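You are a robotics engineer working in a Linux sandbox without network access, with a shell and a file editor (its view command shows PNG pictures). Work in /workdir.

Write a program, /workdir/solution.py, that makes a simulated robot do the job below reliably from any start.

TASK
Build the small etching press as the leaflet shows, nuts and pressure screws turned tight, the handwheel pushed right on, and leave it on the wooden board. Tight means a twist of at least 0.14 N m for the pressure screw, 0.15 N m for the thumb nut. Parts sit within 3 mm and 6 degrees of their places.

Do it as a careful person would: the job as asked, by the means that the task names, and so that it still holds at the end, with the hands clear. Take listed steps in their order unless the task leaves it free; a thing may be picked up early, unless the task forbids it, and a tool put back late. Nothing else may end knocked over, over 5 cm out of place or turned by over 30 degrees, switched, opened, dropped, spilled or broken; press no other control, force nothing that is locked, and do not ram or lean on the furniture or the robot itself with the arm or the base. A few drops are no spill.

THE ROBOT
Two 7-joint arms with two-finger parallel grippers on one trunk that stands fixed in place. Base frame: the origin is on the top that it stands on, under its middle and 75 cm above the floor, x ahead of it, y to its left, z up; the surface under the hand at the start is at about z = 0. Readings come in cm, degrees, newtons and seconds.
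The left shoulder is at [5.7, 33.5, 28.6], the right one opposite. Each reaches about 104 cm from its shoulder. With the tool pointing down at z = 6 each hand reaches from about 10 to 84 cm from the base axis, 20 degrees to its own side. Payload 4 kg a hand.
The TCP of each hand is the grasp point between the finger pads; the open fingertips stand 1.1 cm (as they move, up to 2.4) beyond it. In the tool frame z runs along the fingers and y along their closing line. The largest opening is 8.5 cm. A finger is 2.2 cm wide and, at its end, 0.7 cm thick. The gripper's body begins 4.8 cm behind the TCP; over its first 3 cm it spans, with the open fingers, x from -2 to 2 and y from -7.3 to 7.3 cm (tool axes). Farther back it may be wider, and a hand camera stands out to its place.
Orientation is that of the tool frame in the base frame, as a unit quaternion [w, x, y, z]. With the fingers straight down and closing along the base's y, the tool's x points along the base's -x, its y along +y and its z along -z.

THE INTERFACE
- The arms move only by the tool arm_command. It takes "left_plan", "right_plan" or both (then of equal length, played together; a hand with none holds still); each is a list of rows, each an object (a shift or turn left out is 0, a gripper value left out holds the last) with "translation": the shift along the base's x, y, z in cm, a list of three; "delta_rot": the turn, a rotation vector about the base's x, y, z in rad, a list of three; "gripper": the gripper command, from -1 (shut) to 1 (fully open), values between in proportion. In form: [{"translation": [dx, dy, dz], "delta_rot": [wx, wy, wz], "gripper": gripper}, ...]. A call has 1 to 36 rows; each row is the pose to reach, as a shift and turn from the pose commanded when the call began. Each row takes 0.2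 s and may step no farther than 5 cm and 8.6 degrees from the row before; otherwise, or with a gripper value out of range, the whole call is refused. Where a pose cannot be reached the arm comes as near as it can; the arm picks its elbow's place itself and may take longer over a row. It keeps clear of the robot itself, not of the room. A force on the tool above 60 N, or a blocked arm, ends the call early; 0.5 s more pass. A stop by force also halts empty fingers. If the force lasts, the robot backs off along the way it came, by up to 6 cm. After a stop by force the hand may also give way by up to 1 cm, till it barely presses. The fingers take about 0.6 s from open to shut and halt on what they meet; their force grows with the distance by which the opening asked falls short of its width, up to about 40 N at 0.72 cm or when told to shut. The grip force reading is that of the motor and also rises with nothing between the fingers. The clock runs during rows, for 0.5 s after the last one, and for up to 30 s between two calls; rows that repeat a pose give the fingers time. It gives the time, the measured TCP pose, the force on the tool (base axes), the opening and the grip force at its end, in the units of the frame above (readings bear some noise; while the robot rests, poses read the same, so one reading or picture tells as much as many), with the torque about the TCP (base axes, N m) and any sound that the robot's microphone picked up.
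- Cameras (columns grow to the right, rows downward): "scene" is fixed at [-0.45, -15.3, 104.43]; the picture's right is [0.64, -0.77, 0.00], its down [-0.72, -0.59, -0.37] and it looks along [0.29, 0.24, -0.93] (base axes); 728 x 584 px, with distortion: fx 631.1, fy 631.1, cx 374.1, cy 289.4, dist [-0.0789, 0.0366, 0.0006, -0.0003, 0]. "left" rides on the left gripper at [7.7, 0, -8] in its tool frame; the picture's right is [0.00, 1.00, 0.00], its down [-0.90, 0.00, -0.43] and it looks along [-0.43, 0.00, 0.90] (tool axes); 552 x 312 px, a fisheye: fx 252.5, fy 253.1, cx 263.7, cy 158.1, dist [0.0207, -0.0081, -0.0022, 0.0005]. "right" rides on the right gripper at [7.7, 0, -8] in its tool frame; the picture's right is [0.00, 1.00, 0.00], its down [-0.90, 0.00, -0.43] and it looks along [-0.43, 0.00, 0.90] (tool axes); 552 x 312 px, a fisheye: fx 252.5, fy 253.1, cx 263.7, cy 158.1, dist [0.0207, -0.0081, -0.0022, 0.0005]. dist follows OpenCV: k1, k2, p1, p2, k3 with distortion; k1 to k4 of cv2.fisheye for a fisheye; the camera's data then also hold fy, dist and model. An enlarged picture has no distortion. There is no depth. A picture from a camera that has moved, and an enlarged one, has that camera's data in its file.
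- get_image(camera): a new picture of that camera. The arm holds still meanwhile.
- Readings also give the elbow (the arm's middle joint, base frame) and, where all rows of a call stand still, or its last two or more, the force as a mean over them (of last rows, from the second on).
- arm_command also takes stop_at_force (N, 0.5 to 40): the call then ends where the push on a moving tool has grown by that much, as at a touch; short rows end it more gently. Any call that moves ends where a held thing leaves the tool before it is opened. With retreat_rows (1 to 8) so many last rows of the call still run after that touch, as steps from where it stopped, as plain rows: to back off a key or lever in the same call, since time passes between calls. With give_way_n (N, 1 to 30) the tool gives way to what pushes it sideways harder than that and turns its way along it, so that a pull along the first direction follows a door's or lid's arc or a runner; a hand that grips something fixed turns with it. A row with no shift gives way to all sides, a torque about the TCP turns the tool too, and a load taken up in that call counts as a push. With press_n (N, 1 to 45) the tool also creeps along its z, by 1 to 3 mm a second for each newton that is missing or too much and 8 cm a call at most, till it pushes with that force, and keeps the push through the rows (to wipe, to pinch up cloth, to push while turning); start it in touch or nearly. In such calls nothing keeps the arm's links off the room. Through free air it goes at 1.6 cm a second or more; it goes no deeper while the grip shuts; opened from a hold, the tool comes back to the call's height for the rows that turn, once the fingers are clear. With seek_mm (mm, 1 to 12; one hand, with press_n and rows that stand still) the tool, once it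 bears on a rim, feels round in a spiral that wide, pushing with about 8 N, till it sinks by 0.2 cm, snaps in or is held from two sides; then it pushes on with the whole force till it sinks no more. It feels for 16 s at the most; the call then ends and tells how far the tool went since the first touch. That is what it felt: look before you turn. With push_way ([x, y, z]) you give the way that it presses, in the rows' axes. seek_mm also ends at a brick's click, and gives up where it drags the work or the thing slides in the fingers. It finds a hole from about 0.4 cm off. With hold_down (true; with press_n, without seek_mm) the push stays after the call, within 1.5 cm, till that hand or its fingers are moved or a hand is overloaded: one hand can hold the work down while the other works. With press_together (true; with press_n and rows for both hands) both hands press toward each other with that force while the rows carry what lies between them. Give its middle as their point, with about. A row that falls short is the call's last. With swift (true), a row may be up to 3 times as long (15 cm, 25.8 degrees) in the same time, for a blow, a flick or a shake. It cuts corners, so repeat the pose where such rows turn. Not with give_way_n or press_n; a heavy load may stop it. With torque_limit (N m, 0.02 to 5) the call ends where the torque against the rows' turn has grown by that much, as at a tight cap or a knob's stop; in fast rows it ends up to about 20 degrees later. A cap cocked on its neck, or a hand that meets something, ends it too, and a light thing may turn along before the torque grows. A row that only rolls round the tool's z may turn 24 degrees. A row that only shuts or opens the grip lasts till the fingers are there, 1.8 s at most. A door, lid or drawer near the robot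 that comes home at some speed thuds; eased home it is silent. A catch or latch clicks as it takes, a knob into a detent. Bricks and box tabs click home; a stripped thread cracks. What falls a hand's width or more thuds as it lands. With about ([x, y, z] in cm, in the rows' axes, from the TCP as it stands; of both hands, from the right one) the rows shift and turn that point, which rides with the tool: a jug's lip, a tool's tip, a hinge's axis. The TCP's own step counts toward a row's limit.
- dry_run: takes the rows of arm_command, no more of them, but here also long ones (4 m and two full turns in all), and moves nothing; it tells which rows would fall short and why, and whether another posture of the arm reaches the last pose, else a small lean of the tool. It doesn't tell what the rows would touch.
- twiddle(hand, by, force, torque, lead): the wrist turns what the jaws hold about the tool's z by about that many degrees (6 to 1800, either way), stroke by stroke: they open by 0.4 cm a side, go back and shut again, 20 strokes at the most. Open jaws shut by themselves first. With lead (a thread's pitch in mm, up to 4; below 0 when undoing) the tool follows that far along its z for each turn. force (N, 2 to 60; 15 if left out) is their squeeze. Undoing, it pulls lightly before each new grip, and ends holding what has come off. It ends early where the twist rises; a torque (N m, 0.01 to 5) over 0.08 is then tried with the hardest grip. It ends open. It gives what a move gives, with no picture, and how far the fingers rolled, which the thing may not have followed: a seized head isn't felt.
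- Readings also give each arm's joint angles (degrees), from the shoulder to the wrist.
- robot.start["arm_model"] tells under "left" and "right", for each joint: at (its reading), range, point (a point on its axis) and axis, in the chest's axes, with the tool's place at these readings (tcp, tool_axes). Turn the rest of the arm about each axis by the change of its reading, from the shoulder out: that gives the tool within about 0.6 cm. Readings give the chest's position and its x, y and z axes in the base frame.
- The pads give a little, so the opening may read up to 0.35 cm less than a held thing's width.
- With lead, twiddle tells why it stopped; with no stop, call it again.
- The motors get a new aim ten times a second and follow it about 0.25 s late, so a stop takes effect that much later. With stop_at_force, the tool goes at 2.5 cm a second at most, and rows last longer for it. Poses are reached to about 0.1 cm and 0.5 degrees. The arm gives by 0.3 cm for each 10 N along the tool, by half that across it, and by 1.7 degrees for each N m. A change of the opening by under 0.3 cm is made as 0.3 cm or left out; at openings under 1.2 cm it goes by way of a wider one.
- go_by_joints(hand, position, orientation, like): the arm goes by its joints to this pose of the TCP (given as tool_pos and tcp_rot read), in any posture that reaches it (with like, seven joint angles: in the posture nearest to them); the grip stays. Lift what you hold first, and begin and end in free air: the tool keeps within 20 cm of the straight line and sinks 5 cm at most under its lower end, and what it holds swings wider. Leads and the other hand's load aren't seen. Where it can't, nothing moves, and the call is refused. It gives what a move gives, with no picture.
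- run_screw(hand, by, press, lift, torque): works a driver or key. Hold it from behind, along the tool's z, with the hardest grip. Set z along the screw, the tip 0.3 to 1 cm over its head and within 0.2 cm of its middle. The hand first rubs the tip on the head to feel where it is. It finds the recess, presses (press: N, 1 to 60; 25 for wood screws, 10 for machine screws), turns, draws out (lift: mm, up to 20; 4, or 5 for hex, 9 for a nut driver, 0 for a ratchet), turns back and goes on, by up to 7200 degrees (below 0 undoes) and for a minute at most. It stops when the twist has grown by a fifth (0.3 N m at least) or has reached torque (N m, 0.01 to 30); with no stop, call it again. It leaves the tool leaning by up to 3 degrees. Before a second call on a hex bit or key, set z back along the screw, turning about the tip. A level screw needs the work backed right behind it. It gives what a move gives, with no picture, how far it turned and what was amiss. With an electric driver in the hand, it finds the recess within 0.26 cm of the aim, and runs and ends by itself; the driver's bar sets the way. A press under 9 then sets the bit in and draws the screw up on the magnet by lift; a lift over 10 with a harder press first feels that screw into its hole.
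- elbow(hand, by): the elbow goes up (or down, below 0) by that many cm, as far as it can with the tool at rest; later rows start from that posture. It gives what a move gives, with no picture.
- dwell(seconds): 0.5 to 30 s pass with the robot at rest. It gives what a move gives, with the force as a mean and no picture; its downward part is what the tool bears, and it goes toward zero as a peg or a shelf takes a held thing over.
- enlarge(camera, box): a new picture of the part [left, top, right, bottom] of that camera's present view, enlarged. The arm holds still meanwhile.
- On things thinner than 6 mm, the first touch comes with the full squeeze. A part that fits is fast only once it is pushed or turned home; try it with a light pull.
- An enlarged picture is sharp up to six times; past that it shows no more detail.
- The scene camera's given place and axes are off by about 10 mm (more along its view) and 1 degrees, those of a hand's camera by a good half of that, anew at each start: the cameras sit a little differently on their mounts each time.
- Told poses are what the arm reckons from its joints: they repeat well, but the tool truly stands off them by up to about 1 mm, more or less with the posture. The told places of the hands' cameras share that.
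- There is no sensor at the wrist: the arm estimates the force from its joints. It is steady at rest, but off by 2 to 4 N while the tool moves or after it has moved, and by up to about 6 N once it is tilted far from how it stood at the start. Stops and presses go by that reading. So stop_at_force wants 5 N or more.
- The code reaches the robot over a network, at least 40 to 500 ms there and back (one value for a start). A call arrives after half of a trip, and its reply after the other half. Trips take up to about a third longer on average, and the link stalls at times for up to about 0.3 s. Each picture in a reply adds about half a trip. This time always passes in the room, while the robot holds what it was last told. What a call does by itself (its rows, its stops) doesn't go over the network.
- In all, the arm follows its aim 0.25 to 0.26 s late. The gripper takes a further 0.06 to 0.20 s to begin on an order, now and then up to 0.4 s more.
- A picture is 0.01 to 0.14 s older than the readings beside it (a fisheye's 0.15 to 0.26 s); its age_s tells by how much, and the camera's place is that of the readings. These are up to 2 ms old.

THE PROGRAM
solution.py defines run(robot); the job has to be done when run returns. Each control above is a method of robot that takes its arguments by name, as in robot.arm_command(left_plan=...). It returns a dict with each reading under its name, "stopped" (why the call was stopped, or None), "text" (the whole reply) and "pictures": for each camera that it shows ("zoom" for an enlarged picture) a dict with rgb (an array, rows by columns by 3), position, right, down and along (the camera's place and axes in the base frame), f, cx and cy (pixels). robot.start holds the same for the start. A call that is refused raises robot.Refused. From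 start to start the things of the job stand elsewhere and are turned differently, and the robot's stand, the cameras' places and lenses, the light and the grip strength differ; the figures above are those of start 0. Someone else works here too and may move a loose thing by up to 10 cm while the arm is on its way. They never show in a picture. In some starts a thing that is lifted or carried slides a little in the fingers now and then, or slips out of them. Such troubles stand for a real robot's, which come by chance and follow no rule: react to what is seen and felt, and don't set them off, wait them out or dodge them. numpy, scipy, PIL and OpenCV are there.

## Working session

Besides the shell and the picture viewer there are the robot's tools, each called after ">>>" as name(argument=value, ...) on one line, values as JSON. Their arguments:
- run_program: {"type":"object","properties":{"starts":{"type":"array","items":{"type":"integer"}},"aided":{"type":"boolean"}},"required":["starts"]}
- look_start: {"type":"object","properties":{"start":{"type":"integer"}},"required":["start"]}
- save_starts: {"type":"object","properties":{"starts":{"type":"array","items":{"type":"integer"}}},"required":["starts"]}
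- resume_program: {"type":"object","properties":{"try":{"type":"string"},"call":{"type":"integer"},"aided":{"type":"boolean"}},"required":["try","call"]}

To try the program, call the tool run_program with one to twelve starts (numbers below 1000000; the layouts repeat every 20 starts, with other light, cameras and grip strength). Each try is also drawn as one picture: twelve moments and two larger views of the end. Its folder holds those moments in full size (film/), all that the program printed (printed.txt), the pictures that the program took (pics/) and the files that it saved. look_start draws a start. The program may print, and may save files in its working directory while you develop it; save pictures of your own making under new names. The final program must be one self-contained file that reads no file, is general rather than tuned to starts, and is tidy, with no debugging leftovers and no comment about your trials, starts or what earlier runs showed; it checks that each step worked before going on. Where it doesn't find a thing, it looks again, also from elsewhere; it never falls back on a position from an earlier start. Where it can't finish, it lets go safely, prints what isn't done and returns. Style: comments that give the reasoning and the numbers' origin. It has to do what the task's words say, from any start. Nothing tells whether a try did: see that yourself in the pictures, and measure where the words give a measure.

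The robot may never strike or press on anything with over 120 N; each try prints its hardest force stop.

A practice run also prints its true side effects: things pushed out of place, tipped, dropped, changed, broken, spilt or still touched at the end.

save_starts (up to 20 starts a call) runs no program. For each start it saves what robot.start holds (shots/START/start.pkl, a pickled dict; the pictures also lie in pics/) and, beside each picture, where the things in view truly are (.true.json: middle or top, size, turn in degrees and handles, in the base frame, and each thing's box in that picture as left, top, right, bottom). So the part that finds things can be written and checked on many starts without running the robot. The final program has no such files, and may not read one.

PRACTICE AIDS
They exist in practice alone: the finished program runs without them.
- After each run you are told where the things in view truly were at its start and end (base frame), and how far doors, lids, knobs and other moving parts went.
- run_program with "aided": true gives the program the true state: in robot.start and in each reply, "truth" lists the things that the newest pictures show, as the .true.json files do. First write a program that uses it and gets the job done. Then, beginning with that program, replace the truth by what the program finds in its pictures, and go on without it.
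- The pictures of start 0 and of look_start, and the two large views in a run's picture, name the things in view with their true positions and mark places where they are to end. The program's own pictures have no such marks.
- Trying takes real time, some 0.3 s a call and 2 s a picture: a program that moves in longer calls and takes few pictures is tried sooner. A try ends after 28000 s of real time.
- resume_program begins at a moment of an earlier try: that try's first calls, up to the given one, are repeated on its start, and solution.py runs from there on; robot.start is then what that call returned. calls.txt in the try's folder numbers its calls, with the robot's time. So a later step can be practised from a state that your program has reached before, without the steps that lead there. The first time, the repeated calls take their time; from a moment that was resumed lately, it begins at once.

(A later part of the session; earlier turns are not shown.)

```bash
cd /workdir && cat src/f_bench.py
```

```text
# ----------------------------------------------------------------------------------------------
# The bench: where the frame, the board and the loose parts are, and how the hands get about
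# ----------------------------------------------------------------------------------------------

TRAVEL = 21.0  # the TCP's height on the way: the press stands 13.2 high, the wheel hangs 5 below


class GiveUp(Exception):
    """The job can't go on."""


def fit(shape, picture, pose, spread, reach, screens=(), pivot=None):
    """The pose that suits the picture best, and the share of the edges that match then.

    spread is how far it may shift along and turn about the axes of pivot (else its own), and
    reach how many cm its edges may be off.
    """
    pivot = pose if pivot is None else pivot
    to_camera, from_pivot = inv(picture.pose), inv(pivot) @ pose
    reach = reach * picture.focal / norm(apply(to_camera, pivot[:3, 3]))
    by, match = adjust(shape, picture, lambda x: to_camera @ nudged(pivot, x) @ from_pivot, spread,
                       min(reach, 30), [(picture.fingers, picture.tool), *screens])
    # Squared up, since rounding errors would triple each time a result is fitted again.
    pose = nudged(pivot, by) @ from_pivot
    return pose_from(pose[:3, 3], pose[:3, :3].T), match


def best_of(fits):
    return max(fits, key=lambda found: found[1], default=(None, 0.0))


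def padded(shape, pose, margin):
    return apply(pose, shape.bounds + margin * np.sign(shape.bounds - shape.bounds.mean(axis=0)))


def green_patches(picture):
    """The middles of the largest green patches, in pixels."""
    mask = cv2.morphologyEx(np.uint8(tinted(picture.image, 'green')), cv2.MORPH_OPEN, np.ones((5, 5)))
    _, _, stats, middles = cv2.connectedComponentsWithStats(mask)
    return middles[1:][np.argsort(-stats[1:, cv2.CC_STAT_AREA])[:3]]


class Bench:
    def __init__(self, robot):
        self.robot = robot
        self.arms = [Arm(robot, 'left'), Arm(robot, 'right')]
        self.frame = self.board = self.busy = None
        self.loose = []  # parts, with their poses in the base frame
        self.built = []  # parts, with their poses in the frame
        self.holders = []  # the kind that each is for, and its pose
        self.phantoms = []  # places where a close look did not bear out a find

    def other(self, arm):
        return self.arms[arm is self.arms[0]]

    @staticmethod
    def upright(arm, x, y, z, wrist=0.0):
        """The pose there with the fingers down and the last joint at about this angle."""
        heading = math.degrees(math.atan2(y - arm.shoulder[1], x - arm.shoulder[0]))
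        return tool_pose(x, y, z, heading + 180 + wrist)

    def parking(self, arm):
        """High, and swung out to its own side, where the other arm never comes."""
        x, y = arm.shoulder[:2] + (14, 29 * np.sign(arm.shoulder[1]))
        return self.upright(arm, x, y, 32)

    def swing(self, arm, goal, opening=None):
        """To a pose in free air, in a straight line, winding the last joint the way it can go."""
        joints = None if goal is None else arm.solve(goal)
        if joints is None:
            raise Mishap('a pose is out of reach')
        spin = ((joints - arm.joints) * arm.axes[:, 2])[::2].sum()
        if arm.move(goal, opening, 4.0, spin + wrap(turn_of(goal @ inv(arm.pose))[2] - spin)):
            raise Mishap('the way is blocked')
        # The robot shares each turn among its joints. Left so, the elbow wanders round by and by
        # till a joint is at its end.
        if arm.off(goal) > 1 or abs(arm.joints - joints).max() > 20:
            if arm.off(goal) > 1 or abs(arm.joints - joints).max() > 70: log('joints', arm.side, goal @ inv(DOWN), arm.joints, joints.round(), arm.off(goal))
            if not arm.go_by_joints(goal, joints):
                arm.note(self.robot.elbow(hand=arm.side, by=20))
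                arm.move(goal)

    def wake(self):
        for arm in self.arms:
            arm.move(shift(z=max(0, 32 - arm.pose[2, 3])) @ arm.pose, WIDEST)
            if not arm.go_by_joints(self.parking(arm), arm.solve(self.parking(arm))):
                self.park(arm)

    def frame_in(self, picture, near, half, yaws):
        """The frame as one picture shows it. A raw camera may be off by 1 cm and 1 degree."""
        stances = [shift(z=BOARD + z) @ turn(z=yaw) for yaw in yaws for z in range(-2, 3)]
        guesses = scan(picture, FRAME, stances, near, half, 0.15, keep=2)
        return best_of(fit(FRAME, picture, guess, [1, 1, 1, 2, 2, 2], 0.7) for _, guess in guesses)

    def find_frame(self, arm):
        """A first, rough place of the frame: the big green thing."""
        side = np.sign(arm.shoulder[1])
        for x, y in ((32, 5), (32, -20), (34, 20)):
            self.swing(arm, tool_pose(x, y * side, 32))
            wide = arm.look(box((x - 18, x + 18), (y * side - 40, y * side + 40), (0, 5)))
            for pixel in green_patches(wide):
                near = wide.on_level(pixel, 4)
                picture = arm.look(box((-12, 12), (-12, 12), (-3, 6)) + near)
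                pose, match = self.frame_in(picture, near, 3.5, range(-90, 90, 5))
                if match > 0.55:
                    self.frame = shift(*pose[:2, 3], BOARD) @ turn(z=yaw_of(pose))
                    return
        raise GiveUp('the frame is not to be seen')

    def calibrate(self, arm):
        """The camera's true seat on the hand is the one with which the frame, seen from all
        round, always stands level at one place on the board. Whether that seat was found."""
        pictures = []
        for wrist, aside in itertools.product((120, 0, -120), (-7, 7)):
            # Views from off the middle tell a turned camera from a turned frame.
            self.swing(arm, self.upright(arm, *self.frame[:2, 3], 22, wrist) @ shift(-2, aside))
            pictures.append(arm.look(apply(self.frame, box((-8.5, 8.5), (-11, 11), (0, 10)))))
        return self.reconcile(arm, pictures)

    def reconcile(self, arm, pictures):
        def misfit(x):
            # A single view gives the frame's middle to about 0.03 cm and its turn to 0.12 degrees;
            # the camera sits within about 1 cm and 1 degree of where it is said to.
            back = inv(shift(x[6], x[7], BOARD + 5) @ turn(z=x[8]))
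            errors = [back @ nudged(camera, x) @ seen @ shift(z=5) for camera, seen in views]
            return np.concatenate([x[:6]] + [np.r_[e[:3, 3] / 0.03, turn_of(e) / 0.12] for e in errors])

        yaws = yaw_of(self.frame) + np.arange(-6, 7, 3)
        finds = [self.frame_in(picture, self.frame[:2, 3], 4.5, yaws) for picture in pictures]
        # The views that fit at once bring the camera so near its seat that the others fit too.
        for _ in range(3):
            views = [(picture.pose, inv(picture.pose) @ pose)
                     for picture, (pose, match) in zip(pictures, finds) if match > 0.7]
            log('cal', np.array([match for _, match in finds]))
            if len(views) < 2:
                return False
            best = least_squares(misfit, np.r_[np.zeros(6), self.frame[:2, 3], yaw_of(self.frame)],
                                 loss='soft_l1', f_scale=2)
            arm.mount = nudged(arm.mount, best.x)
            self.frame = shift(*best.x[6:8], BOARD) @ turn(z=best.x[8])
            log('calib', arm.side, best.x, np.sqrt(np.mean(best.fun ** 2)))
            if len(views) == len(pictures):
                break
            for picture in pictures:
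                picture.pose = picture.tool @ arm.mount
            finds = [fit(FRAME, picture, self.frame, [.3, .3, .3, 1, 1, 1], 0.5) for picture in pictures]
        return len(views) >= 5 and np.sqrt(np.mean(best.fun ** 2)) < 3

    def track_frame(self, arm, screens=()):
        """Sets the frame's pose right from where the camera is. Whether it could be seen."""
        picture = arm.look(padded(FRAME, self.frame, 1))

        def fitted(guess, reach):
            hiding = [(part.shape, guess @ part.pose) for part in self.built] + list(screens)
            return fit(FRAME, picture, guess, [.3, .3, .03, .1, .1, .5], reach, hiding)

        pose, match = fitted(self.frame, 0.25)
        for half, turned in ((3, 12), (12, 60)):
            if match > (0.7 if half < 5 else 0.55):
                break
            if half > 5:
                # It isn't where it was: someone may have moved it.
                picture = arm.look(padded(FRAME, self.frame, half))
            stances = [shift(z=BOARD) @ turn(z=yaw_of(self.frame) + yaw) for yaw in range(-turned, turned + 1, 3)]
            guesses = scan(picture, FRAME, stances, self.frame[:2, 3], half, 0.14)
            pose, match = best_of([(pose, match)] + [fitted(guess, 0.4) for _, guess in guesses])
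        log('frame', *[picture] * (match < 0.7), FRAME, pose, match)
        if match > 0.55:
            self.frame = pose
        return match > 0.55

    def find_board(self, arm):
        stances = [shift(z=BOARD) @ turn(z=yaw_of(self.frame) + yaw) for yaw in range(-20, 21)]
        for height, yaw in ((34, 180), (40, 160), (28, 200)):
            self.swing(arm, self.raised(arm, tool_pose(*self.frame[:2, 3], 0, yaw), height))
            picture = arm.look(apply(self.frame, box((-18, 18), (-44, 44), (0, 0))))
            pose, match = best_of(fit(PLANK, picture, guess, [1, 1, .01, .01, .01, 1], 1)
                                  for _, guess in scan(picture, PLANK, stances, self.frame[:2, 3], 10, 0.3))
            log('board', picture, PLANK, pose, match)
            if match > 0.6:
                self.board = pose
                return
        raise GiveUp('the board is not to be seen')

    # Finding the loose parts

    def things(self, but=None):
        """The frame and the parts, as shapes with their poses."""
        return ([(FRAME, self.frame)] + [(p.shape, self.frame @ p.pose) for p in self.built if p is not but]
                + [(p.shape, p.pose) for p in self.loose if p is not but])

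    def obstacles(self, but=None):
        return self.things(but) + [(kind.holder, pose) for kind, pose in self.holders]

    def level(self, point):
        """The height of the board or the table under this point."""
        on_board = PLANK.distance(apply(inv(self.board), [[*point[:2], BOARD / 2]]))[0] < 0
        return BOARD if on_board else 0.0

    def floor(self, point):
        """The height on which a part would lie there: between the cheeks, the base or the bed."""
        x, y, _ = abs(apply(inv(self.frame), point))
        if x > 5 or y > 9:
            return self.level(point)
        return BOARD + (4.6 if any(part.shape is BED for part in self.built) else 0.8)

    def rests(self, kind, near, half):
        """How a part may lie in a square. The holders are known after the first look round."""
        if not self.holders:
            return kind.stowed
        offs = [abs(pose[:2, 3] - near[:2]).max() for each, pose in self.holders if each is kind]
        in_holder = kind.holder and (len(offs) < kind.count or min(offs) < half)
        return kind.stowed * bool(in_holder) + kind.rests

    def taken(self, shape, pose, but=None):
        """Whether a known thing fills a good part of that place."""
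        def within(inner, inner_pose, outer, outer_pose, margin):
            return (norm((inner_pose - outer_pose)[:3, 3]) < 20 and
                    (outer.distance(apply(inv(outer_pose) @ inner_pose, inner.inner)) < margin).mean() > 0.1)

        return (any(within(shape, pose, *thing, 0.1) for thing in self.things(but))
                or any(within(kind.holder, at, shape, pose, -0.05) for kind, at in self.holders))

    def identify(self, kind, picture, near, half, but=None):
        """The pose of a part of this kind near a point (or None), and how well it fits. Of its
        rests, that one wins which explains the most edge: a plainer outline often fits a richer one."""
        cell = max(norm(picture.pose[:3, 3] - near) / 300, kind.shape.radius / 45)
        others = [(shape, pose) for shape, pose in self.things(but)
                  if norm(pose[:3, 3] - near) < shape.radius + kind.shape.radius + 4]
        finds = []
        for number, rest in enumerate(self.rests(kind, near, half)):
            stances = kind.stances(rest, self.floor(near), cell)
            for score, guess in scan(picture, kind.shape, stances, near, half, cell, keep=2):
                pivot = shift(*apply(guess, kind.shape.bounds.mean(axis=0)))
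                pose, match = fit(kind.shape, picture, guess, [.3, .3, .03, .3, .3, 5], 3 * cell, others, pivot)
                likely = 1.1 if number == 0 else 1
                if 0.3 < match < 0.65 and self.holders:
                    # A part that has fallen may lean on a holder.
                    tipped = fit(kind.shape, picture, pose, [.5, .5, .4, 12, 12, 8], 0.6, others, pivot)
                    if tipped[1] > max(0.75, match + 0.15):
                        (pose, match), likely = tipped, 0.8
                shown = len(kind.shape.seen_from(apply(inv(pose), picture.pose[:3, 3])))
                if match > 0.45 and match + score > 1.2 and not self.taken(kind.shape, pose, but):
                    finds.append(((pose, match + score), (match + score - 1) * shown * likely))
        return best_of(finds)[0] or (None, 0.0)

    def missing(self, kind):
        return kind.count - sum(part.kind is kind for part in self.built + self.loose)

    def overview(self, x, y, yaw):
        """A picture of 32 by 32 cm round this point of the board, and the middles of six tiles of
        11 cm in it: within one of those a part looks about the same."""
        middle = self.board @ shift(x, y)
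        above = shift(*middle[:2, 3], 30) @ turn(z=yaw_of(middle) + yaw) @ DOWN @ shift(3)
        arm = min(self.arms, key=lambda arm: norm(above[:2, 3] - arm.shoulder[:2]) + 15 * (arm is not self.busy))
        self.travel(arm, self.raised(arm, above, 0), WIDEST)
        picture = arm.look(apply(middle, box((-16, 16), (-16, 16), (0, 1))))
        log('survey', picture)
        return [(picture, tile) for tile in apply(middle, box((-11, 0, 11), (-5.5, 5.5), (0,)))]

    def search(self, kind, tiles):
        """Adds what is missing of this kind to the loose parts, as far as the tiles show it."""
        cell, guesses, spots = max(0.12, kind.shape.radius / 35), [], []
        for picture, tile in tiles:
            for level, rest in itertools.product({self.level(tile), self.floor(tile)}, self.rests(kind, tile, 6)):
                guesses += [(score, pose[:3, 3], picture) for score, pose
                            in scan(picture, kind.shape, kind.stances(rest, level, cell), tile, 6, cell)
                            if score > 0.55 and not any(norm(pose[:2, 3] - spot[:2]) < 1.5 for spot in self.phantoms)
                            and not self.taken(kind.shape, pose)]
        for _, near, picture in sorted(guesses, key=lambda guess: -guess[0]):
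            if not any(other is picture and norm(near - spot) < 2 for other, spot in spots):
                spots.append((picture, near))
        finds = [self.identify(kind, picture, near, 2) for picture, near in spots[:3 * self.missing(kind) + 6]]
        for pose, merit in sorted(finds, key=lambda found: -found[1]):
            if self.missing(kind) and merit and not self.taken(kind.shape, pose):
                self.loose.append(Part(kind, pose))
        log('search', kind.name, self.missing(kind), *[p.pose for p in self.loose if p.kind is kind])

    def survey(self, *kinds):
        """Looks afresh for the loose parts of these kinds till all are found: on the board, there
        again from the other side, and on the table round it."""
        self.loose, along = [part for part in self.loose if part.kind not in kinds], (33, 11, -11, -33)
        for spots in ([(0, y, 180) for y in along], [(0, y, 0) for y in along[::-1]],
                      [(0, 55, 180)] + [(-22, y, 180) for y in along] + [(0, -55, 180)]):
            tiles = [tile for spot in spots for tile in self.overview(*spot)]
            for kind in filter(self.missing, kinds):
                self.search(kind, tiles)
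            if not any(map(self.missing, kinds)):
                return
        self.phantoms = []

    # Getting about

    def room(self, arm, tool, opening, things):
        """The least gap between the hand and these things, the table and the robot."""
        hand = hand_shape(round(opening, 1))
        spots = apply(tool, np.vstack([hand.points, hand.corners]))
        # Behind the board the leaflet stands, leaning back by 30 degrees.
        behind = 16.5 + 0.55 * spots[:, 2] - apply(inv(self.board), spots)[:, 0]
        # The robot keeps a hand 7 cm from an arm's foot and 9.5 from its shoulder and the trunk.
        posts = [np.hypot(*(spots[:, :2] - each.shoulder[:2]).T)
                 - np.where((spots[:, 2] > 20) & (each is not arm), 9.5, 7) for each in self.arms]
        posts.append(np.hypot(*spots[:, :2].T) - 9.5)
        # With the hand leaning far, the forearm comes down beside the wrist and wants room too.
        gaps = [spots[:, 2].min() - self.level(tool[:3, 3]), behind.min(),
                np.min(posts) - max(0, lean_of(tool) - 20) / 10]
        for shape, pose in things:
            if norm(pose[:3, 3] - tool[:3, 3]) < shape.radius + 14:
                gaps.append(shape.distance(apply(inv(pose), spots)).min())
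                gaps.append(hand.distance(apply(inv(tool) @ pose, shape.points[::7])).min())
        return min(gaps)

    def raised(self, arm, pose, by):
        """The pose so much higher, and as far toward the frame as it takes to be in reach."""
        pose = shift(z=by) @ pose
        way = (self.frame[:2, 3] - pose[:2, 3]) / (norm(self.frame[:2, 3] - pose[:2, 3]) + 1e-9)
        for step in np.arange(0, 25, 1.5):
            moved = shift(*way * step) @ pose
            if arm.solve(moved) is not None and (
                    self.board is None or self.room(arm, moved, WIDEST, []) > 0):
                return moved
        return None

    def aloft(self, arm, pose):
        return self.raised(arm, pose, max(0, TRAVEL - pose[2, 3]))

    def rise(self, arm):
        if arm.pose[2, 3] < TRAVEL - 0.5:
            goal = self.aloft(arm, arm.pose)
            if arm.move(shift(z=TRAVEL - arm.pose[2, 3]) @ arm.pose if goal is None else goal):
                raise Mishap('the way up is blocked')

    def park(self, arm):
        self.rise(arm)
        self.swing(arm, self.parking(arm), WIDEST)

    def reach(self, arm, goal, opening=None):
        """Up, across and down to a pose."""
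        if goal is None:
            raise Mishap('a place is out of reach')
        self.rise(arm)
        self.swing(arm, self.aloft(arm, goal), opening)
        if goal[2, 3] < TRAVEL and arm.move(goal):
            raise Mishap('the way down is blocked')

    def travel(self, arm, goal, opening=None):
        """The same, with the other arm parked."""
        if self.busy not in (None, arm):
            self.park(self.busy)
        self.busy = arm
        self.reach(arm, goal, opening)

    def view(self, arm, shape, pose, but=None, earlier=()):
        """Brings the camera above a shape, on the side from which the most of it shows, and well
        away from the earlier camera poses."""
        middle = apply(pose, shape.bounds.mean(axis=0))

        def merit(tool):
            eye = (tool @ arm.mount)[:3, 3]
            points = apply(pose, shape.points[shape.seen_from(apply(inv(pose), eye), 60)])
            hidden = [other.hides(apply(inv(at), points), apply(inv(at), eye)) for other, at in self.things(but)
                      if norm(at[:3, 3] - middle) < 15]
            return (-np.any(hidden, axis=0).mean() - norm(turn_of(tool @ inv(arm.pose))) / 1800
                    - norm(tool[:2, 3] - middle[:2]) / 30 - sum(norm(eye - pose[:3, 3]) < 10 for pose in earlier))

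        # At 17 the fingertips clear the finished press by 2.7 cm.
        tools = [self.raised(arm, tool_pose(*middle[:2], 17, yaw) @ shift(-3), 0) for yaw in range(0, 360, 45)]
        self.travel(arm, max((tool for tool in tools if tool is not None), key=merit, default=None), WIDEST)

    def strain(self, arm, tool, openings, things, least):
        """How ill a pose suits the arm: by lean, by joints near their ends and by lack of room.
        None if it can't be taken, or leaves less room than least."""
        lean = lean_of(tool)
        joints = arm.solve(tool) if lean < MOST_LEAN else None
        if joints is None or arm.solve(shift(z=3) @ tool) is None:
            return None
        room = min(self.room(arm, tool, opening, things) for opening in openings)
        if room < least or self.aloft(arm, tool) is None:
            return None
        return (lean / 10 + max(0, abs(joints[3] - 90) - 40) / 12 + max(0, abs(joints[6]) - 120) / 30
                + 3 * max(0, 0.6 - room))
```

```bash
cd /workdir && cat src/a_base.py src/b_shape.py src/c_kit.py
```

```text
"""Builds the small etching press on its board, in the order of the leaflet.

The hands' cameras do all the seeing. Each is first set true on the press frame; after that a part
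is found and measured by laying the edges of its shape on a picture. Every step goes the same way:
plan a grip that suits both ends, take the part, measure it in the fingers together with the frame,
bring it in by feel, turn or push it home, and look whether it sits. A part that has slipped or
been moved is looked for again, and laid down afresh if it can't be gripped as it lies.
"""

import contextlib
import functools
import itertools
import math

import cv2
import numpy as np
from scipy.optimize import least_squares
from scipy.spatial import ConvexHull
from scipy.spatial.transform import Rotation


# ----------------------------------------------------------------------------------------------
# Poses: 4 x 4 matrices, lengths in cm, angles in degrees
# ----------------------------------------------------------------------------------------------

def shift(x=0.0, y=0.0, z=0.0):
    pose = np.eye(4)
    pose[:3, 3] = x, y, z
    return pose


def turn(x=0.0, y=0.0, z=0.0):
    """The pose that turns by this rotation vector."""
    pose = np.eye(4)
    pose[:3, :3] = cv2.Rodrigues(np.radians([float(x), float(y), float(z)]))[0]
    return pose


def pose_from(position, axes):
    """The pose with these x, y and z axes; they are told rounded, so they are squared up."""
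    pose = shift(*position)
    pose[:3, :3] = Rotation.from_matrix(np.transpose(axes)).as_matrix()
    return pose


def inv(pose):
    back = np.eye(4)
    back[:3, :3] = pose[:3, :3].T
    back[:3, 3] = -pose[:3, :3].T @ pose[:3, 3]
    return back


def apply(pose, points):
    return np.asarray(points, float) @ pose[:3, :3].T + pose[:3, 3]


def nudged(pose, by):
    """The pose shifted by by[:3] and turned by by[3:], both in its own axes."""
    return pose @ shift(*by[:3]) @ turn(*by[3:6])


def turn_of(pose):
    return np.degrees(Rotation.from_matrix(pose[:3, :3]).as_rotvec())


def yaw_of(pose):
    return math.degrees(math.atan2(pose[1, 0], pose[0, 0]))


def tilt_of(pose):
    """By how many degrees the pose tips the vertical."""
    return math.degrees(math.acos(np.clip(pose[2, 2], -1, 1)))


def wrap(angle, period=360.0):
    return (angle + period / 2) % period - period / 2


def norm(vector):
    return float(np.linalg.norm(vector))


# ----------------------------------------------------------------------------------------------
# Shapes: unions of convex solids, with the edges that a camera can see on them
# ----------------------------------------------------------------------------------------------

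def box(xs, ys, zs):
    return np.array(list(itertools.product(xs, ys, zs)), float)


def rounded(xs, ys, zs, radius):
    """A box with its edges rounded off, in facets of 30 degrees."""
    corners = box(xs, ys, zs)
    arc = [(math.cos(a), math.sin(a), 0) for a in np.radians([0, 30, 60])]
    ways = np.vstack([np.roll(arc, k, axis=1) for k in range(3)])
    outward = np.sign(corners - corners.mean(axis=0))
    return (corners[:, None] + outward[:, None] * radius * (ways - 1)).reshape(-1, 3)


def slab(xs, outline):
    """A convex outline of (y, z) corners, drawn out along x."""
    return np.array([(x, y, z) for x in xs for y, z in outline], float)


def lathe(profile, axis=2, at=(0, 0, 0), sides=32):
    """A convex body of revolution from (place along the axis, radius) pairs."""
    angles = np.arange(sides) * 2 * np.pi / sides
    points = np.array([(r * np.cos(a), r * np.sin(a), h) for h, r in profile for a in angles])
    return np.roll(points, axis + 1, axis=1) + at


def mirrored(solids, *axes):
    for axis in axes:
        solids = solids + [solid * np.where(np.arange(3) == axis, -1, 1) for solid in solids]
    return solids


class Bulk:
    """A union of convex solids, each given by its corners."""

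    def __init__(self, solids):
        self.hulls = [ConvexHull(solid) for solid in solids]
        self.corners = np.vstack(solids)
        planes = [np.unique(hull.equations.round(5) + 0.0, axis=0) for hull in self.hulls]
        self.planes = np.vstack(planes)
        self.firsts = np.cumsum([0] + [len(p) for p in planes[:-1]])

    def distance(self, points):
        """How far the points lie outside (never too much; below 0 inside)."""
        heights = points @ self.planes[:, :3].T + self.planes[:, 3]
        return np.maximum.reduceat(heights, self.firsts, axis=1).min(axis=1)

    def hides(self, points, eye):
        """Which points lie behind the bulk as seen from the eye; its outer 0.012 don't count."""
        here = (points @ self.planes[:, :3].T + self.planes[:, 3] + 0.012).astype(np.float32)
        there = (self.planes[:, :3] @ eye + self.planes[:, 3] + 0.012).astype(np.float32)
        cross = here / np.where(abs(here - there) < 1e-6, np.float32(1e-6), here - there)
        enter = np.maximum.reduceat(np.where(here > 0, np.where(there > 0, 2, cross), 0),
                                    self.firsts, axis=1)
        leave = np.minimum.reduceat(np.where(there > 0, cross, 1), self.firsts, axis=1)
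        return (enter < leave).any(axis=1)


class Shape(Bulk):
    """A bulk with points along its edges. Loops are the rims of holes; blunt solids show no edge."""

    def __init__(self, colour, solids, loops=(), blunt=(), step=0.15):
        super().__init__([*solids, *blunt])
        self.colour = colour
        low, high = self.corners.min(axis=0), self.corners.max(axis=0)
        self.bounds = box(*zip(low, high))
        spots = np.random.default_rng(0).uniform(low, high, (2000, 3))
        self.inner = spots[self.distance(spots) < -0.03][:150]
        edges = [(a, b, np.zeros((2, 3))) for loop in loops for a, b in zip(loop, np.roll(loop, 1, 0))]
        for hull in self.hulls[:len(solids)]:
            for face, others in enumerate(hull.neighbors):
                for k, other in enumerate(others):
                    normals = hull.equations[[face, other], :3]
                    if other > face and normals[0] @ normals[1] < 0.9999:
                        edges.append((*hull.points[np.delete(hull.simplices[face], k)], normals))
        dots = [(a + (b - a) * (k + 0.5) / count, (b - a) / norm(b - a), normals)
                for a, b, normals in edges for count in [max(1, round(norm(b - a) / step))]
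                for k in range(count)]
        self.points, self.ways, self.faces = (np.array(column) for column in zip(*dots))
        # Facets that meet at under 35 degrees stand for a round face: only its outline shows.
        self.round = (self.faces[:, 0] * self.faces[:, 1]).sum(1) > math.cos(math.radians(35))
        self.real = self._on_crease()
        self.radius = np.linalg.norm(self.corners, axis=1).max()

    def _on_crease(self):
        """False on seams: there half or all of a small ring round the edge is inside the shape."""
        first = np.cross(self.ways, [0.31, 0.53, 0.79])
        first /= np.linalg.norm(first, axis=1, keepdims=True)
        second = np.cross(self.ways, first)
        inside = sum(self.distance(self.points + 0.01 * (np.cos(a) * first + np.sin(a) * second))
                     < 1e-4 for a in np.arange(24) * np.pi / 12)
        is_loop = ~self.faces.any(axis=(1, 2))
        return is_loop | np.where(self.round, inside < 14, (abs(inside - 12) > 1) & (inside < 23))

    def seen_from(self, eye, most=None):
        """The numbers of the edge points that show, thinned out to about so many."""
        facing = np.einsum('nij,nj->ni', self.faces, eye - self.points)
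        shown = np.flatnonzero(self.real & (~self.round | (facing[:, 0] * facing[:, 1] < 0)))
        if most and len(shown) > 2 * most:
            shown = shown[np.linspace(0, len(shown) - 1, 2 * most).astype(int)]
        return shown[~self.hides(self.points[shown], eye)]


# ----------------------------------------------------------------------------------------------
# The kit, measured in enlarged pictures. Each part has the axes that it has in the built press:
# x along the rollers, y along the bed, z up
# ----------------------------------------------------------------------------------------------

BOARD = 0.9  # the board's top over the table


def rim(radius, at, axis=2, sides=24):
    return lathe([(0, radius)], axis, at, sides)


def frame_shape():
    """A base with two cheeks; each has a slot for the blocks, two notches and two studs."""
    cheek = [slab((5.0, 6.0), outline) for outline in (
        [(0, .8), (1.22, .8), (1.22, 1.4), (0, 1.4)],
        [(1.22, .8), (3.6, .8), (3.6, 7.8), (1.42, 7.8), (1.22, 7.5)],
        [(3.6, .8), (4.6, .8), (4.6, 4.6), (3.6, 5.8)],
        [(4.6, .8), (5.87, .8), (5.87, 4.1), (5.6, 4.6), (4.6, 4.6)],
        [(5.87, .8), (6.53, .8), (6.53, 2.9), (5.87, 2.9)],
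        [(6.53, .8), (8.4, .8), (7.6, 4.6), (6.8, 4.6), (6.53, 4.1)])]
    stud = lathe([(7.8, .3), (9.55, .3), (9.7, .2)], at=(5.5, 2.7, 0), sides=16)
    return Shape('green', mirrored(cheek + [stud], 0, 1), blunt=[box((-6.6, 6.6), (-9, 9), (0, .8))])


def block_shape():
    """About its middle, with the seat for the journal upward; the flanges straddle the cheek."""
    web = [slab((-.825, .825), outline) for outline in (
        [(0, -.8), (.29, -.8), (.29, -.1), (0, -.1)],
        [(.29, -.8), (.513, -.8), (.513, .11), (.29, -.1)],
        [(.513, -.8), (1.08, -.8), (1.2, -.6), (1.2, .6), (1.08, .8), (.79, .8), (.513, .4)])]
    flange = slab((.525, .825), [(.95, -.8), (1.4, -.8), (1.6, -.6), (1.6, .6), (1.4, .8), (.95, .8)])
    return Shape('brass', mirrored(mirrored(web, 1) + mirrored([flange], 0, 1)), step=0.06)


def roller_shape(radius, journal, reach, *more):
    barrel = lathe([(-4.6, radius - .09), (-4.51, radius), (4.51, radius), (4.6, radius - .09)], 0)
    return Shape('steel', [barrel, lathe([(-reach, journal), (reach, journal)], 0, sides=24), *more], step=0.1)


def wheel_shape():
    """A rim in 36 pieces with its outer edges rounded, six spokes and a hub with a hexagonal hole."""
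    section = [(.6, 3.11), (.6, 3.87), (.583, 3.935), (.535, 3.983), (.47, 4.0)]
    piece = [(side * x, r * math.cos(a), r * math.sin(a)) for x, r in section for side in (-1, 1)
             for a in np.radians([0, 10])]
    spoke = lathe([(1.0, .335), (3.2, .335)], 1, sides=12)
    return Shape('red', [lathe([(-.9, 1.1), (.9, 1.1)], 0, sides=24)]
                 + [apply(turn(x=a), piece) for a in range(0, 360, 10)]
                 + [apply(turn(x=a), spoke) for a in range(0, 360, 60)],
                 loops=[rim(.515, (x, 0, 0), 0, 6) for x in (-.9, .9)], step=0.12)


PLANK = Shape('brown', [box((-14.45, 14.45), (-38.9, 38.9), (-BOARD, 0))], step=0.6)
FRAME = frame_shape()
BLOCK = block_shape()
LOWER_ROLLER = roller_shape(1.4, .5, 6.4)
GUIDE_ROLLER = roller_shape(.8, .3, 6.0)
HEX_END = Shape('steel', [lathe([(-9.2, .326), (-8.8, .5), (-6.8, .5)], 0, sides=6)], step=0.04)
UPPER_ROLLER = roller_shape(1.8, .5, 6.8, HEX_END.corners)
BED = Shape('brown', [rounded((-4.88, 4.88), (-8.96, 8.96), (0, .6), .07)]
            + mirrored([rounded((-2.46, 2.46), (7.81, 8.96), (.4, 2.17), .11)], 1))
BRIDGE = Shape('green', [box((-.9, .9), (-3.7, 3.7), (-.4, .4))],
               loops=[rim(r, (0, y, z)) for r, y in ((.356, -2.7), (.437, 0), (.356, 2.7))
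                      for z in (-.4, .4)], step=0.08)
NUT = Shape('brass', [lathe([(.4, 1.05), (1.3, 1.05)], sides=12), lathe([(0, .7), (.4, .7)], sides=24)],
            loops=[rim(.33, (0, 0, z)) for z in (0, 1.3)], step=0.06)
SCREW = Shape('black', [lathe([(0, .4), (3.53, .4)], sides=24), lathe([(3.53, 1.5), (4.52, 1.5)], sides=12)],
              blunt=[lathe([(4.52, 1.3), (4.7, .5)], sides=12)], step=0.08)
WHEEL = wheel_shape()


def holder_shape(*solids):
    """The wooden holders in which parts are laid out are only kept clear of, so they are rough."""
    return Shape('brown', mirrored([box(*spans) for spans in solids], 0, 1), step=0.3)


def cradle_shape(radius):
    return holder_shape([(3, 3.6), (0, radius + .45), (0, .65)],
                        [(3, 3.6), (radius + .1, radius + .45), (0, .7 + radius)])
```

```bash
cd /workdir && cat src/d_vision.py src/e_kinds.py src/z_run.py
```

```text
# ----------------------------------------------------------------------------------------------
# Vision: a shape is found and measured by laying its edges on those of a picture
# ----------------------------------------------------------------------------------------------

def camera_pose(data):
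    return pose_from(data['position'], [data['right'], data['down'], data['along']])


def tinted(image, colour):
    """Which pixels have this colour. Ratios of the channels don't change with the light;
    the wood lies at about 0.17 (red over green) and 0.26 (green over blue), the cloth near it."""
    red, green, blue = np.moveaxis(np.log(image + 8), -1, 0)
    warm, yellow, bright = red - green, green - blue, image.max(axis=-1)
    grey = (abs(warm) < 0.11) & (abs(yellow) < 0.11)
    return {'brass': (yellow > 0.58) | (bright > 245) & (warm < 0.1) & (image[..., 1] > 240),
            'steel': grey & (bright > 90),
            'black': grey & (bright < 150) | (bright < 45),
            'brown': (warm > yellow + 0.08) & (warm < 0.75),
            'red': warm > yellow + 0.5,
            'green': warm < -0.1}[colour]


class Picture:
    """An enlarged (so undistorted) picture from a hand's camera."""

    def __init__(self, data, pose):
        self.pose = pose
        self.focal = data['f']
        self.centre = np.array([data['cx'], data['cy']])
        self.image = cv2.GaussianBlur(data['rgb'].astype(np.float32), (0, 0), 0.9)
        self.size = np.array(self.image.shape[1::-1])

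    def pixels(self, in_camera):
        return self.centre + self.focal * in_camera[..., :2] / np.maximum(in_camera[..., 2:], 0.1)

    def project(self, points):
        return self.pixels(apply(inv(self.pose), points))

    def on_level(self, pixels, level):
        """Where the rays through these pixels meet a level."""
        rays = np.insert((np.asarray(pixels, float) - self.centre) / self.focal, 2, 1, axis=-1)
        rays = rays @ self.pose[:3, :3].T
        return self.pose[:3, 3] + rays * (level - self.pose[2, 3]) / rays[..., 2:]

    def covers(self, pixels, margin=5):
        return ((pixels > margin) & (pixels < self.size - margin)).all(axis=-1)

    def sample(self, pixels):
        return cv2.remap(self.image, pixels.astype(np.float32), None, cv2.INTER_LINEAR,
                         borderMode=cv2.BORDER_REPLICATE)

    def nearest_edges(self, pixels, along, reach):
        """Across each model edge: how many pixels off the picture's edge lies, and its weight."""
        across = along[:, ::-1] * (-1, 1)
        step = max(0.5, reach / 20)
        steps = np.arange(-reach - 2 * step, reach + 2.01 * step, step)
        line = pixels[:, None] + steps[None, :, None] * across[:, None]
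        colours = sum(self.sample(line + k * along[:, None]) for k in (-2, 0, 2)) / 3
        slope = np.linalg.norm(colours[:, 2:] - colours[:, :-2], axis=2) / (2 * step)
        before, here, after = slope[:, :-2], slope[:, 1:-1], slope[:, 2:]
        # Past 12 levels a pixel an edge is beyond doubt, so from there on nearness decides.
        merit = ((here >= after) & (here > before)) * np.minimum(here, 12 + 0.1 * here)
        merit = merit * np.exp(-(steps[2:-2] / reach) ** 2)
        best = np.arange(len(pixels)), merit.argmax(axis=1)
        bend = np.minimum(before[best] - 2 * here[best] + after[best], -1e-6)
        offset = steps[2:-2][best[1]] + step * 0.5 * (before[best] - after[best]) / bend
        # Grain and soft shadows stay under about 2.5 levels a pixel.
        weight = np.clip((here[best] - 2.5) / 6, 0, 1) * (merit[best] > 0)
        return across, np.where(weight > 0, offset, 0), weight


def edges_in(picture, shape, in_camera, screens, most):
    """The shape's edge points that the picture shows: points, pixels and directions."""
    eye = inv(in_camera)[:3, 3]
    shown = shape.seen_from(eye, most)
    for screen, screen_pose in screens:
        to_screen = inv(screen_pose) @ picture.pose @ in_camera
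        shown = shown[~screen.hides(apply(to_screen, shape.points[shown]), apply(to_screen, eye))]
    points = shape.points[shown]
    seen = apply(in_camera, points)
    pixels = picture.pixels(seen)
    along = picture.pixels(apply(in_camera, points + 0.01 * shape.ways[shown])) - pixels
    length = np.linalg.norm(along, axis=1)
    # An edge seen end on has no direction in the picture.
    keep = picture.covers(pixels) & (length > 0.002 * picture.focal / np.maximum(seen[:, 2], 0.1))
    return points[keep], pixels[keep], along[keep] / length[keep, None]


def adjust(shape, picture, in_camera, spread, reach, screens):
    """Robust least squares for the unknowns x of in_camera(x), the shape's pose in the camera.

    spread says how far each unknown may be expected from 0, and reach how many pixels the edges
    may be off at first. Gives x and the share of the edge points that then match.
    """
    spread = np.asarray(spread, float)
    x = np.zeros(len(spread))
    for reach in [r for r in reach * 0.6 ** np.arange(8) if r > 3.2] + [3, 2.5, 2.5]:
        points, pixels, along = edges_in(picture, shape, in_camera(x), screens, 500)
        if len(points) < 12:
            return x, 0.0
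        across, offset, weight = picture.nearest_edges(pixels, along, reach)
        moved = [picture.pixels(apply(in_camera(x + 1e-3 * unit), points)) - pixels
                 for unit in np.eye(len(x))]
        slope = 1e3 * (np.array(moved) * across).sum(axis=2).T
        step = np.zeros(len(x))
        for _ in range(6):
            # Neighbouring points share their errors, so four of them count as one.
            trust = weight / (1 + ((slope @ step - offset) / (reach / 3)) ** 2) / 4
            firmness = slope.T @ (slope * trust[:, None]) + np.diag(spread ** -2)
            step = np.linalg.solve(firmness, slope.T @ (trust * offset) - x / spread ** 2)
        x = x + step
    # The shapes are true to about 0.02 cm, which in a close picture is more than a pixel.
    near = max(1.2, 0.025 * picture.focal / norm(in_camera(x)[:3, 3]))
    return x, float(np.mean(np.minimum(1, 2 * weight) * (abs(slope @ step - offset) < near)))


def plan_view(picture, colour, level, centre, half, cell):
    """A level square as the picture shows it: its edges, with doubled angles so that they have
    no sign, and where it has the colour."""
    line = np.arange(-round(half / cell), round(half / cell) + 1) * cell
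    xs, ys = np.meshgrid(centre[0] + line, centre[1] + line)
    pixels = picture.project(np.dstack([xs, ys, np.full_like(xs, level)]))
    image = cv2.GaussianBlur(picture.sample(pixels), (0, 0), 0.6)
    gx, gy = (cv2.Sobel(image, cv2.CV_32F, *way, scale=1 / 8) for way in ((1, 0), (0, 1)))
    field = np.dstack([(gx * gx - gy * gy).sum(2), 2 * (gx * gy).sum(2)])
    # Saturating at about 7 levels a cell makes faint and glaring edges count alike.
    field /= np.linalg.norm(field, axis=2, keepdims=True) + 7 ** 2
    field = np.dstack([field, tinted(image, colour)])
    return np.float32(field * picture.covers(pixels, 2)[..., None])


def scan(picture, shape, stances, middle, half, cell, keep=3):
    """The likeliest poses within a square, best first. A stance is a pose at x = y = 0."""
    span, pad = math.ceil(half / cell), math.ceil(1.5 * shape.radius / cell) + 2
    eye, middle = picture.pose[:3, 3], np.array(middle[:2])
    level = apply(stances[0], shape.inner)[:, 2].mean()
    field = plan_view(picture, shape.colour, level, middle, (span + pad) * cell, cell)
    if field[..., 2].sum() * cell ** 2 < 0.5:
        return []

    def flat(points):
        rays = apply(pose, points) - eye
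        return (eye[:2] + rays[:, :2] * (level - eye[2]) / rays[:, 2:] - middle) / cell

    scores = []
    for stance in stances:
        pose = shift(*middle) @ stance
        shown = shape.seen_from(apply(inv(pose), eye), 120)
        spots = flat(np.vstack([shape.points[shown], shape.inner]))
        ways = flat(shape.points[shown] + 0.01 * shape.ways[shown]) - spots[:len(shown)]
        angle = 2 * np.arctan2(ways[:, 1], ways[:, 0])
        # The edges make up two thirds of the score and the colour one third.
        weights = np.vstack([np.c_[-np.cos(angle), -np.sin(angle), 0 * angle] / len(angle),
                             np.tile([0, 0, 0.5 / len(shape.inner)], (len(shape.inner), 1))])
        cells = np.clip(np.round(spots).astype(int) + pad, 0, 2 * pad)
        low, high = cells.min(axis=0), cells.max(axis=0)
        stencil = np.zeros((*(high - low + 1)[::-1], 3), np.float32)
        np.add.at(stencil, tuple((cells - low).T[::-1]), weights)
        part = field[low[1]:high[1] + 2 * span + 1, low[0]:high[0] + 2 * span + 1]
        scores.append(cv2.matchTemplate(np.ascontiguousarray(part), stencil, cv2.TM_CCORR))
    best, which = np.max(scores, axis=0), np.argmax(scores, axis=0)
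    apart = 2 * round(0.4 / cell) + 1
    peaks = np.argwhere(best >= cv2.dilate(best, np.ones((apart, apart))))
    peaks = peaks[np.argsort(-best[tuple(peaks.T)])[:keep]]
    return [(float(best[row, column]),
             shift(*middle + (np.array([column, row]) - span) * cell) @ stances[which[row, column]])
            for row, column in peaks]


# ----------------------------------------------------------------------------------------------
# How each kind of part lies about and is gripped
# ----------------------------------------------------------------------------------------------

class Grip:
    """The tool's pose on a part: closing along the part's y turned by yaw, leaning about that line,
    with the fingertips so far past a point. The pads meet the part a little above their tips."""

    def __init__(self, width, point, yaw=0.0, lean=0.0, roll=0.0, past=0.0):
        self.width, self.lean, self.past = width, lean, past
        self.pose = (turn(x=roll) @ shift(*point) @ turn(z=yaw) @ turn(y=lean)
                     @ shift(z=tip_depth(width) - past) @ DOWN)


def pinches(width, point, yaw):
    """Grips from all round, for a part that has fallen over. At a lean of 45 degrees the corner
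    of a fingertip stands 0.8 below its middle, so the tips can't always pass the point."""
    return [Grip(width, point, yaw + flip, lean, past=past)
            for past in (0.4, 0.2, 0.0, -0.15) for flip in (0, 180) for lean in range(0, 360, 5)]


def turns(axis, step, *others):
    rounds = [turn(**{axis: angle}) for angle in range(0, 360, step)]
    return rounds + [other @ pose for other in others for pose in rounds]


def grounded(shape, pose):
    """The pose moved up or down till the shape stands on the level 0."""
    return shift(z=-apply(pose, shape.corners)[:, 2].min()) @ pose


class Kind:
    """turns leave the part the same. It lies on a bare top in one of the attitudes; it is laid out
    in its holder, so high above the board, or else in one of the first two."""

    def __init__(self, name, shape, count, turns, grips, attitudes, pinches=(), holder=None, height=0.0):
        self.name, self.shape, self.count, self.turns = name, shape, count, turns
        self.grips, self.pinches, self.holder = grips, pinches or grips, holder
        self.rests = [grounded(shape, pose) for pose in attitudes]
        self.stowed = [shift(z=height)] if holder else self.rests[:2]

    def askew(self, pose, other):
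        """By how many degrees one pose has to be tipped to stand like the other."""
        return min(tilt_of(pose @ each @ inv(other)) for each in self.turns)

    def stances(self, rest, level, cell):
        """So many that the rim moves by about three cells from one to the next."""
        period = next(angle for angle in (30, 60, 180, 360) if any(
            np.allclose(turn(z=angle) @ rest, rest @ each, atol=1e-4) for each in self.turns))
        count = math.ceil(math.radians(period) * self.shape.radius / (3.2 * cell))
        return [shift(z=level) @ turn(z=k * period / count) @ rest for k in range(count)]


UPRIGHT, HALF_ROUND, UPSIDE_DOWN = np.eye(4), turn(z=180), turn(y=180)


def roller_kind(name, shape, count, radius, *flips):
    """The fingertips reach 0.6 or more below the axis."""
    grips = [Grip(2 * radius, (0, 0, -min(1.0, radius - 0.2)), yaw) for yaw in (0, 180)]
    others = [Grip(2 * radius, (x, 0, 0), yaw, lean, past=0.3)
              for x in (0, -2.5, 2.5) for yaw in (0, 180) for lean in (0, -20, 20)]
    return Kind(name, shape, count, turns('x', 10, *flips), grips, [UPRIGHT], others,
                cradle_shape(radius), radius + 0.7)


# Larger things come first: they are the surer finds and rule out false ones in their place.
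KINDS = {kind.name: kind for kind in [
    Kind('bed', BED, 1, turns('z', 180), [Grip(1.2, (0, 8.4, .6), yaw) for yaw in (0, 180)], [UPRIGHT],
         holder=holder_shape([(0, 4), (4.6, 5.4), (0, 1.15)]), height=1.2),
    roller_kind('upper roller', UPPER_ROLLER, 1, 1.8),
    roller_kind('lower roller', LOWER_ROLLER, 1, 1.4, HALF_ROUND),
    roller_kind('guide roller', GUIDE_ROLLER, 2, .8, HALF_ROUND),
    Kind('handwheel', WHEEL, 1, turns('x', 60, HALF_ROUND),
         [Grip(8.0, (-.4, 0, -.6), 180, roll=roll) for roll in range(-30, 30, 10)],
         [UPRIGHT, turn(x=30), turn(y=90)], pinches(8.0, (0, 0, 0), 0),
         holder_shape([(.7, 1.3), (0, 3), (0, 2.2)]), 4.0),
    Kind('bridge', BRIDGE, 2, turns('z', 180, UPSIDE_DOWN), [Grip(7.4, (0, 0, -.3))], [UPRIGHT, turn(y=90)],
         pinches(7.4, (0, 0, 0), 0) + pinches(1.8, (0, 0, 0), 90),
         holder_shape([(0, 1.3), (1.15, 1.65), (0, .65)], [(1, 1.3), (1.15, 1.65), (0, 1.1)]), 1.1),
    # Lying, a screw rests on its knob alone or on its knob and its tip.
    Kind('pressure screw', SCREW, 2, turns('z', 30), [Grip(2.9, (0, 0, 3.5), 15)],
         [turn(x=tilt) @ turn(z=15) for tilt in (73.5, 90)], pinches(2.9, (0, 0, 4.0), 15),
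         holder_shape([(.5, 1), (0, .5), (0, 2)], [(0, .75), (.5, 1), (0, 2)]), 0.0),
    Kind('bearing block', BLOCK, 4, turns('z', 180),
         [Grip(1.65, (0, 0, -.55 + .02 * abs(lean)), 90, lean) for lean in (0, -10, 10, -20, 20)],
         [UPRIGHT, UPSIDE_DOWN, turn(y=90), turn(x=90)], pinches(1.65, (0, 0, 0), 90) + pinches(3.2, (0, 0, 0), 0)),
    Kind('thumb nut', NUT, 4, turns('z', 30), [Grip(2.03, (0, 0, .35), 15)],
         [UPRIGHT, UPSIDE_DOWN, turn(x=90) @ turn(z=15)], pinches(2.03, (0, 0, .85), 15))]}

# An upper block is held by its top 0.65 only, since the roller's barrel stands right beside it.
TOP_GRIP = Grip(1.65, (0, 0, -.15), 90, 180)


class Part:
    def __init__(self, kind, pose):
        self.kind, self.shape, self.pose = kind, kind.shape, pose




def run(robot):
    job, steps = Job(robot), leaflet()
    try:
        job.build(steps)
        print('The press is built.')
    except (GiveUp, Mishap, robot.Refused) as reason:
        left = ', '.join(step.kind.name for step in steps[len(job.built):])
        print(f'Not done: {reason}. Still to put in: {left or "nothing"}.')
    job.withdraw()
```

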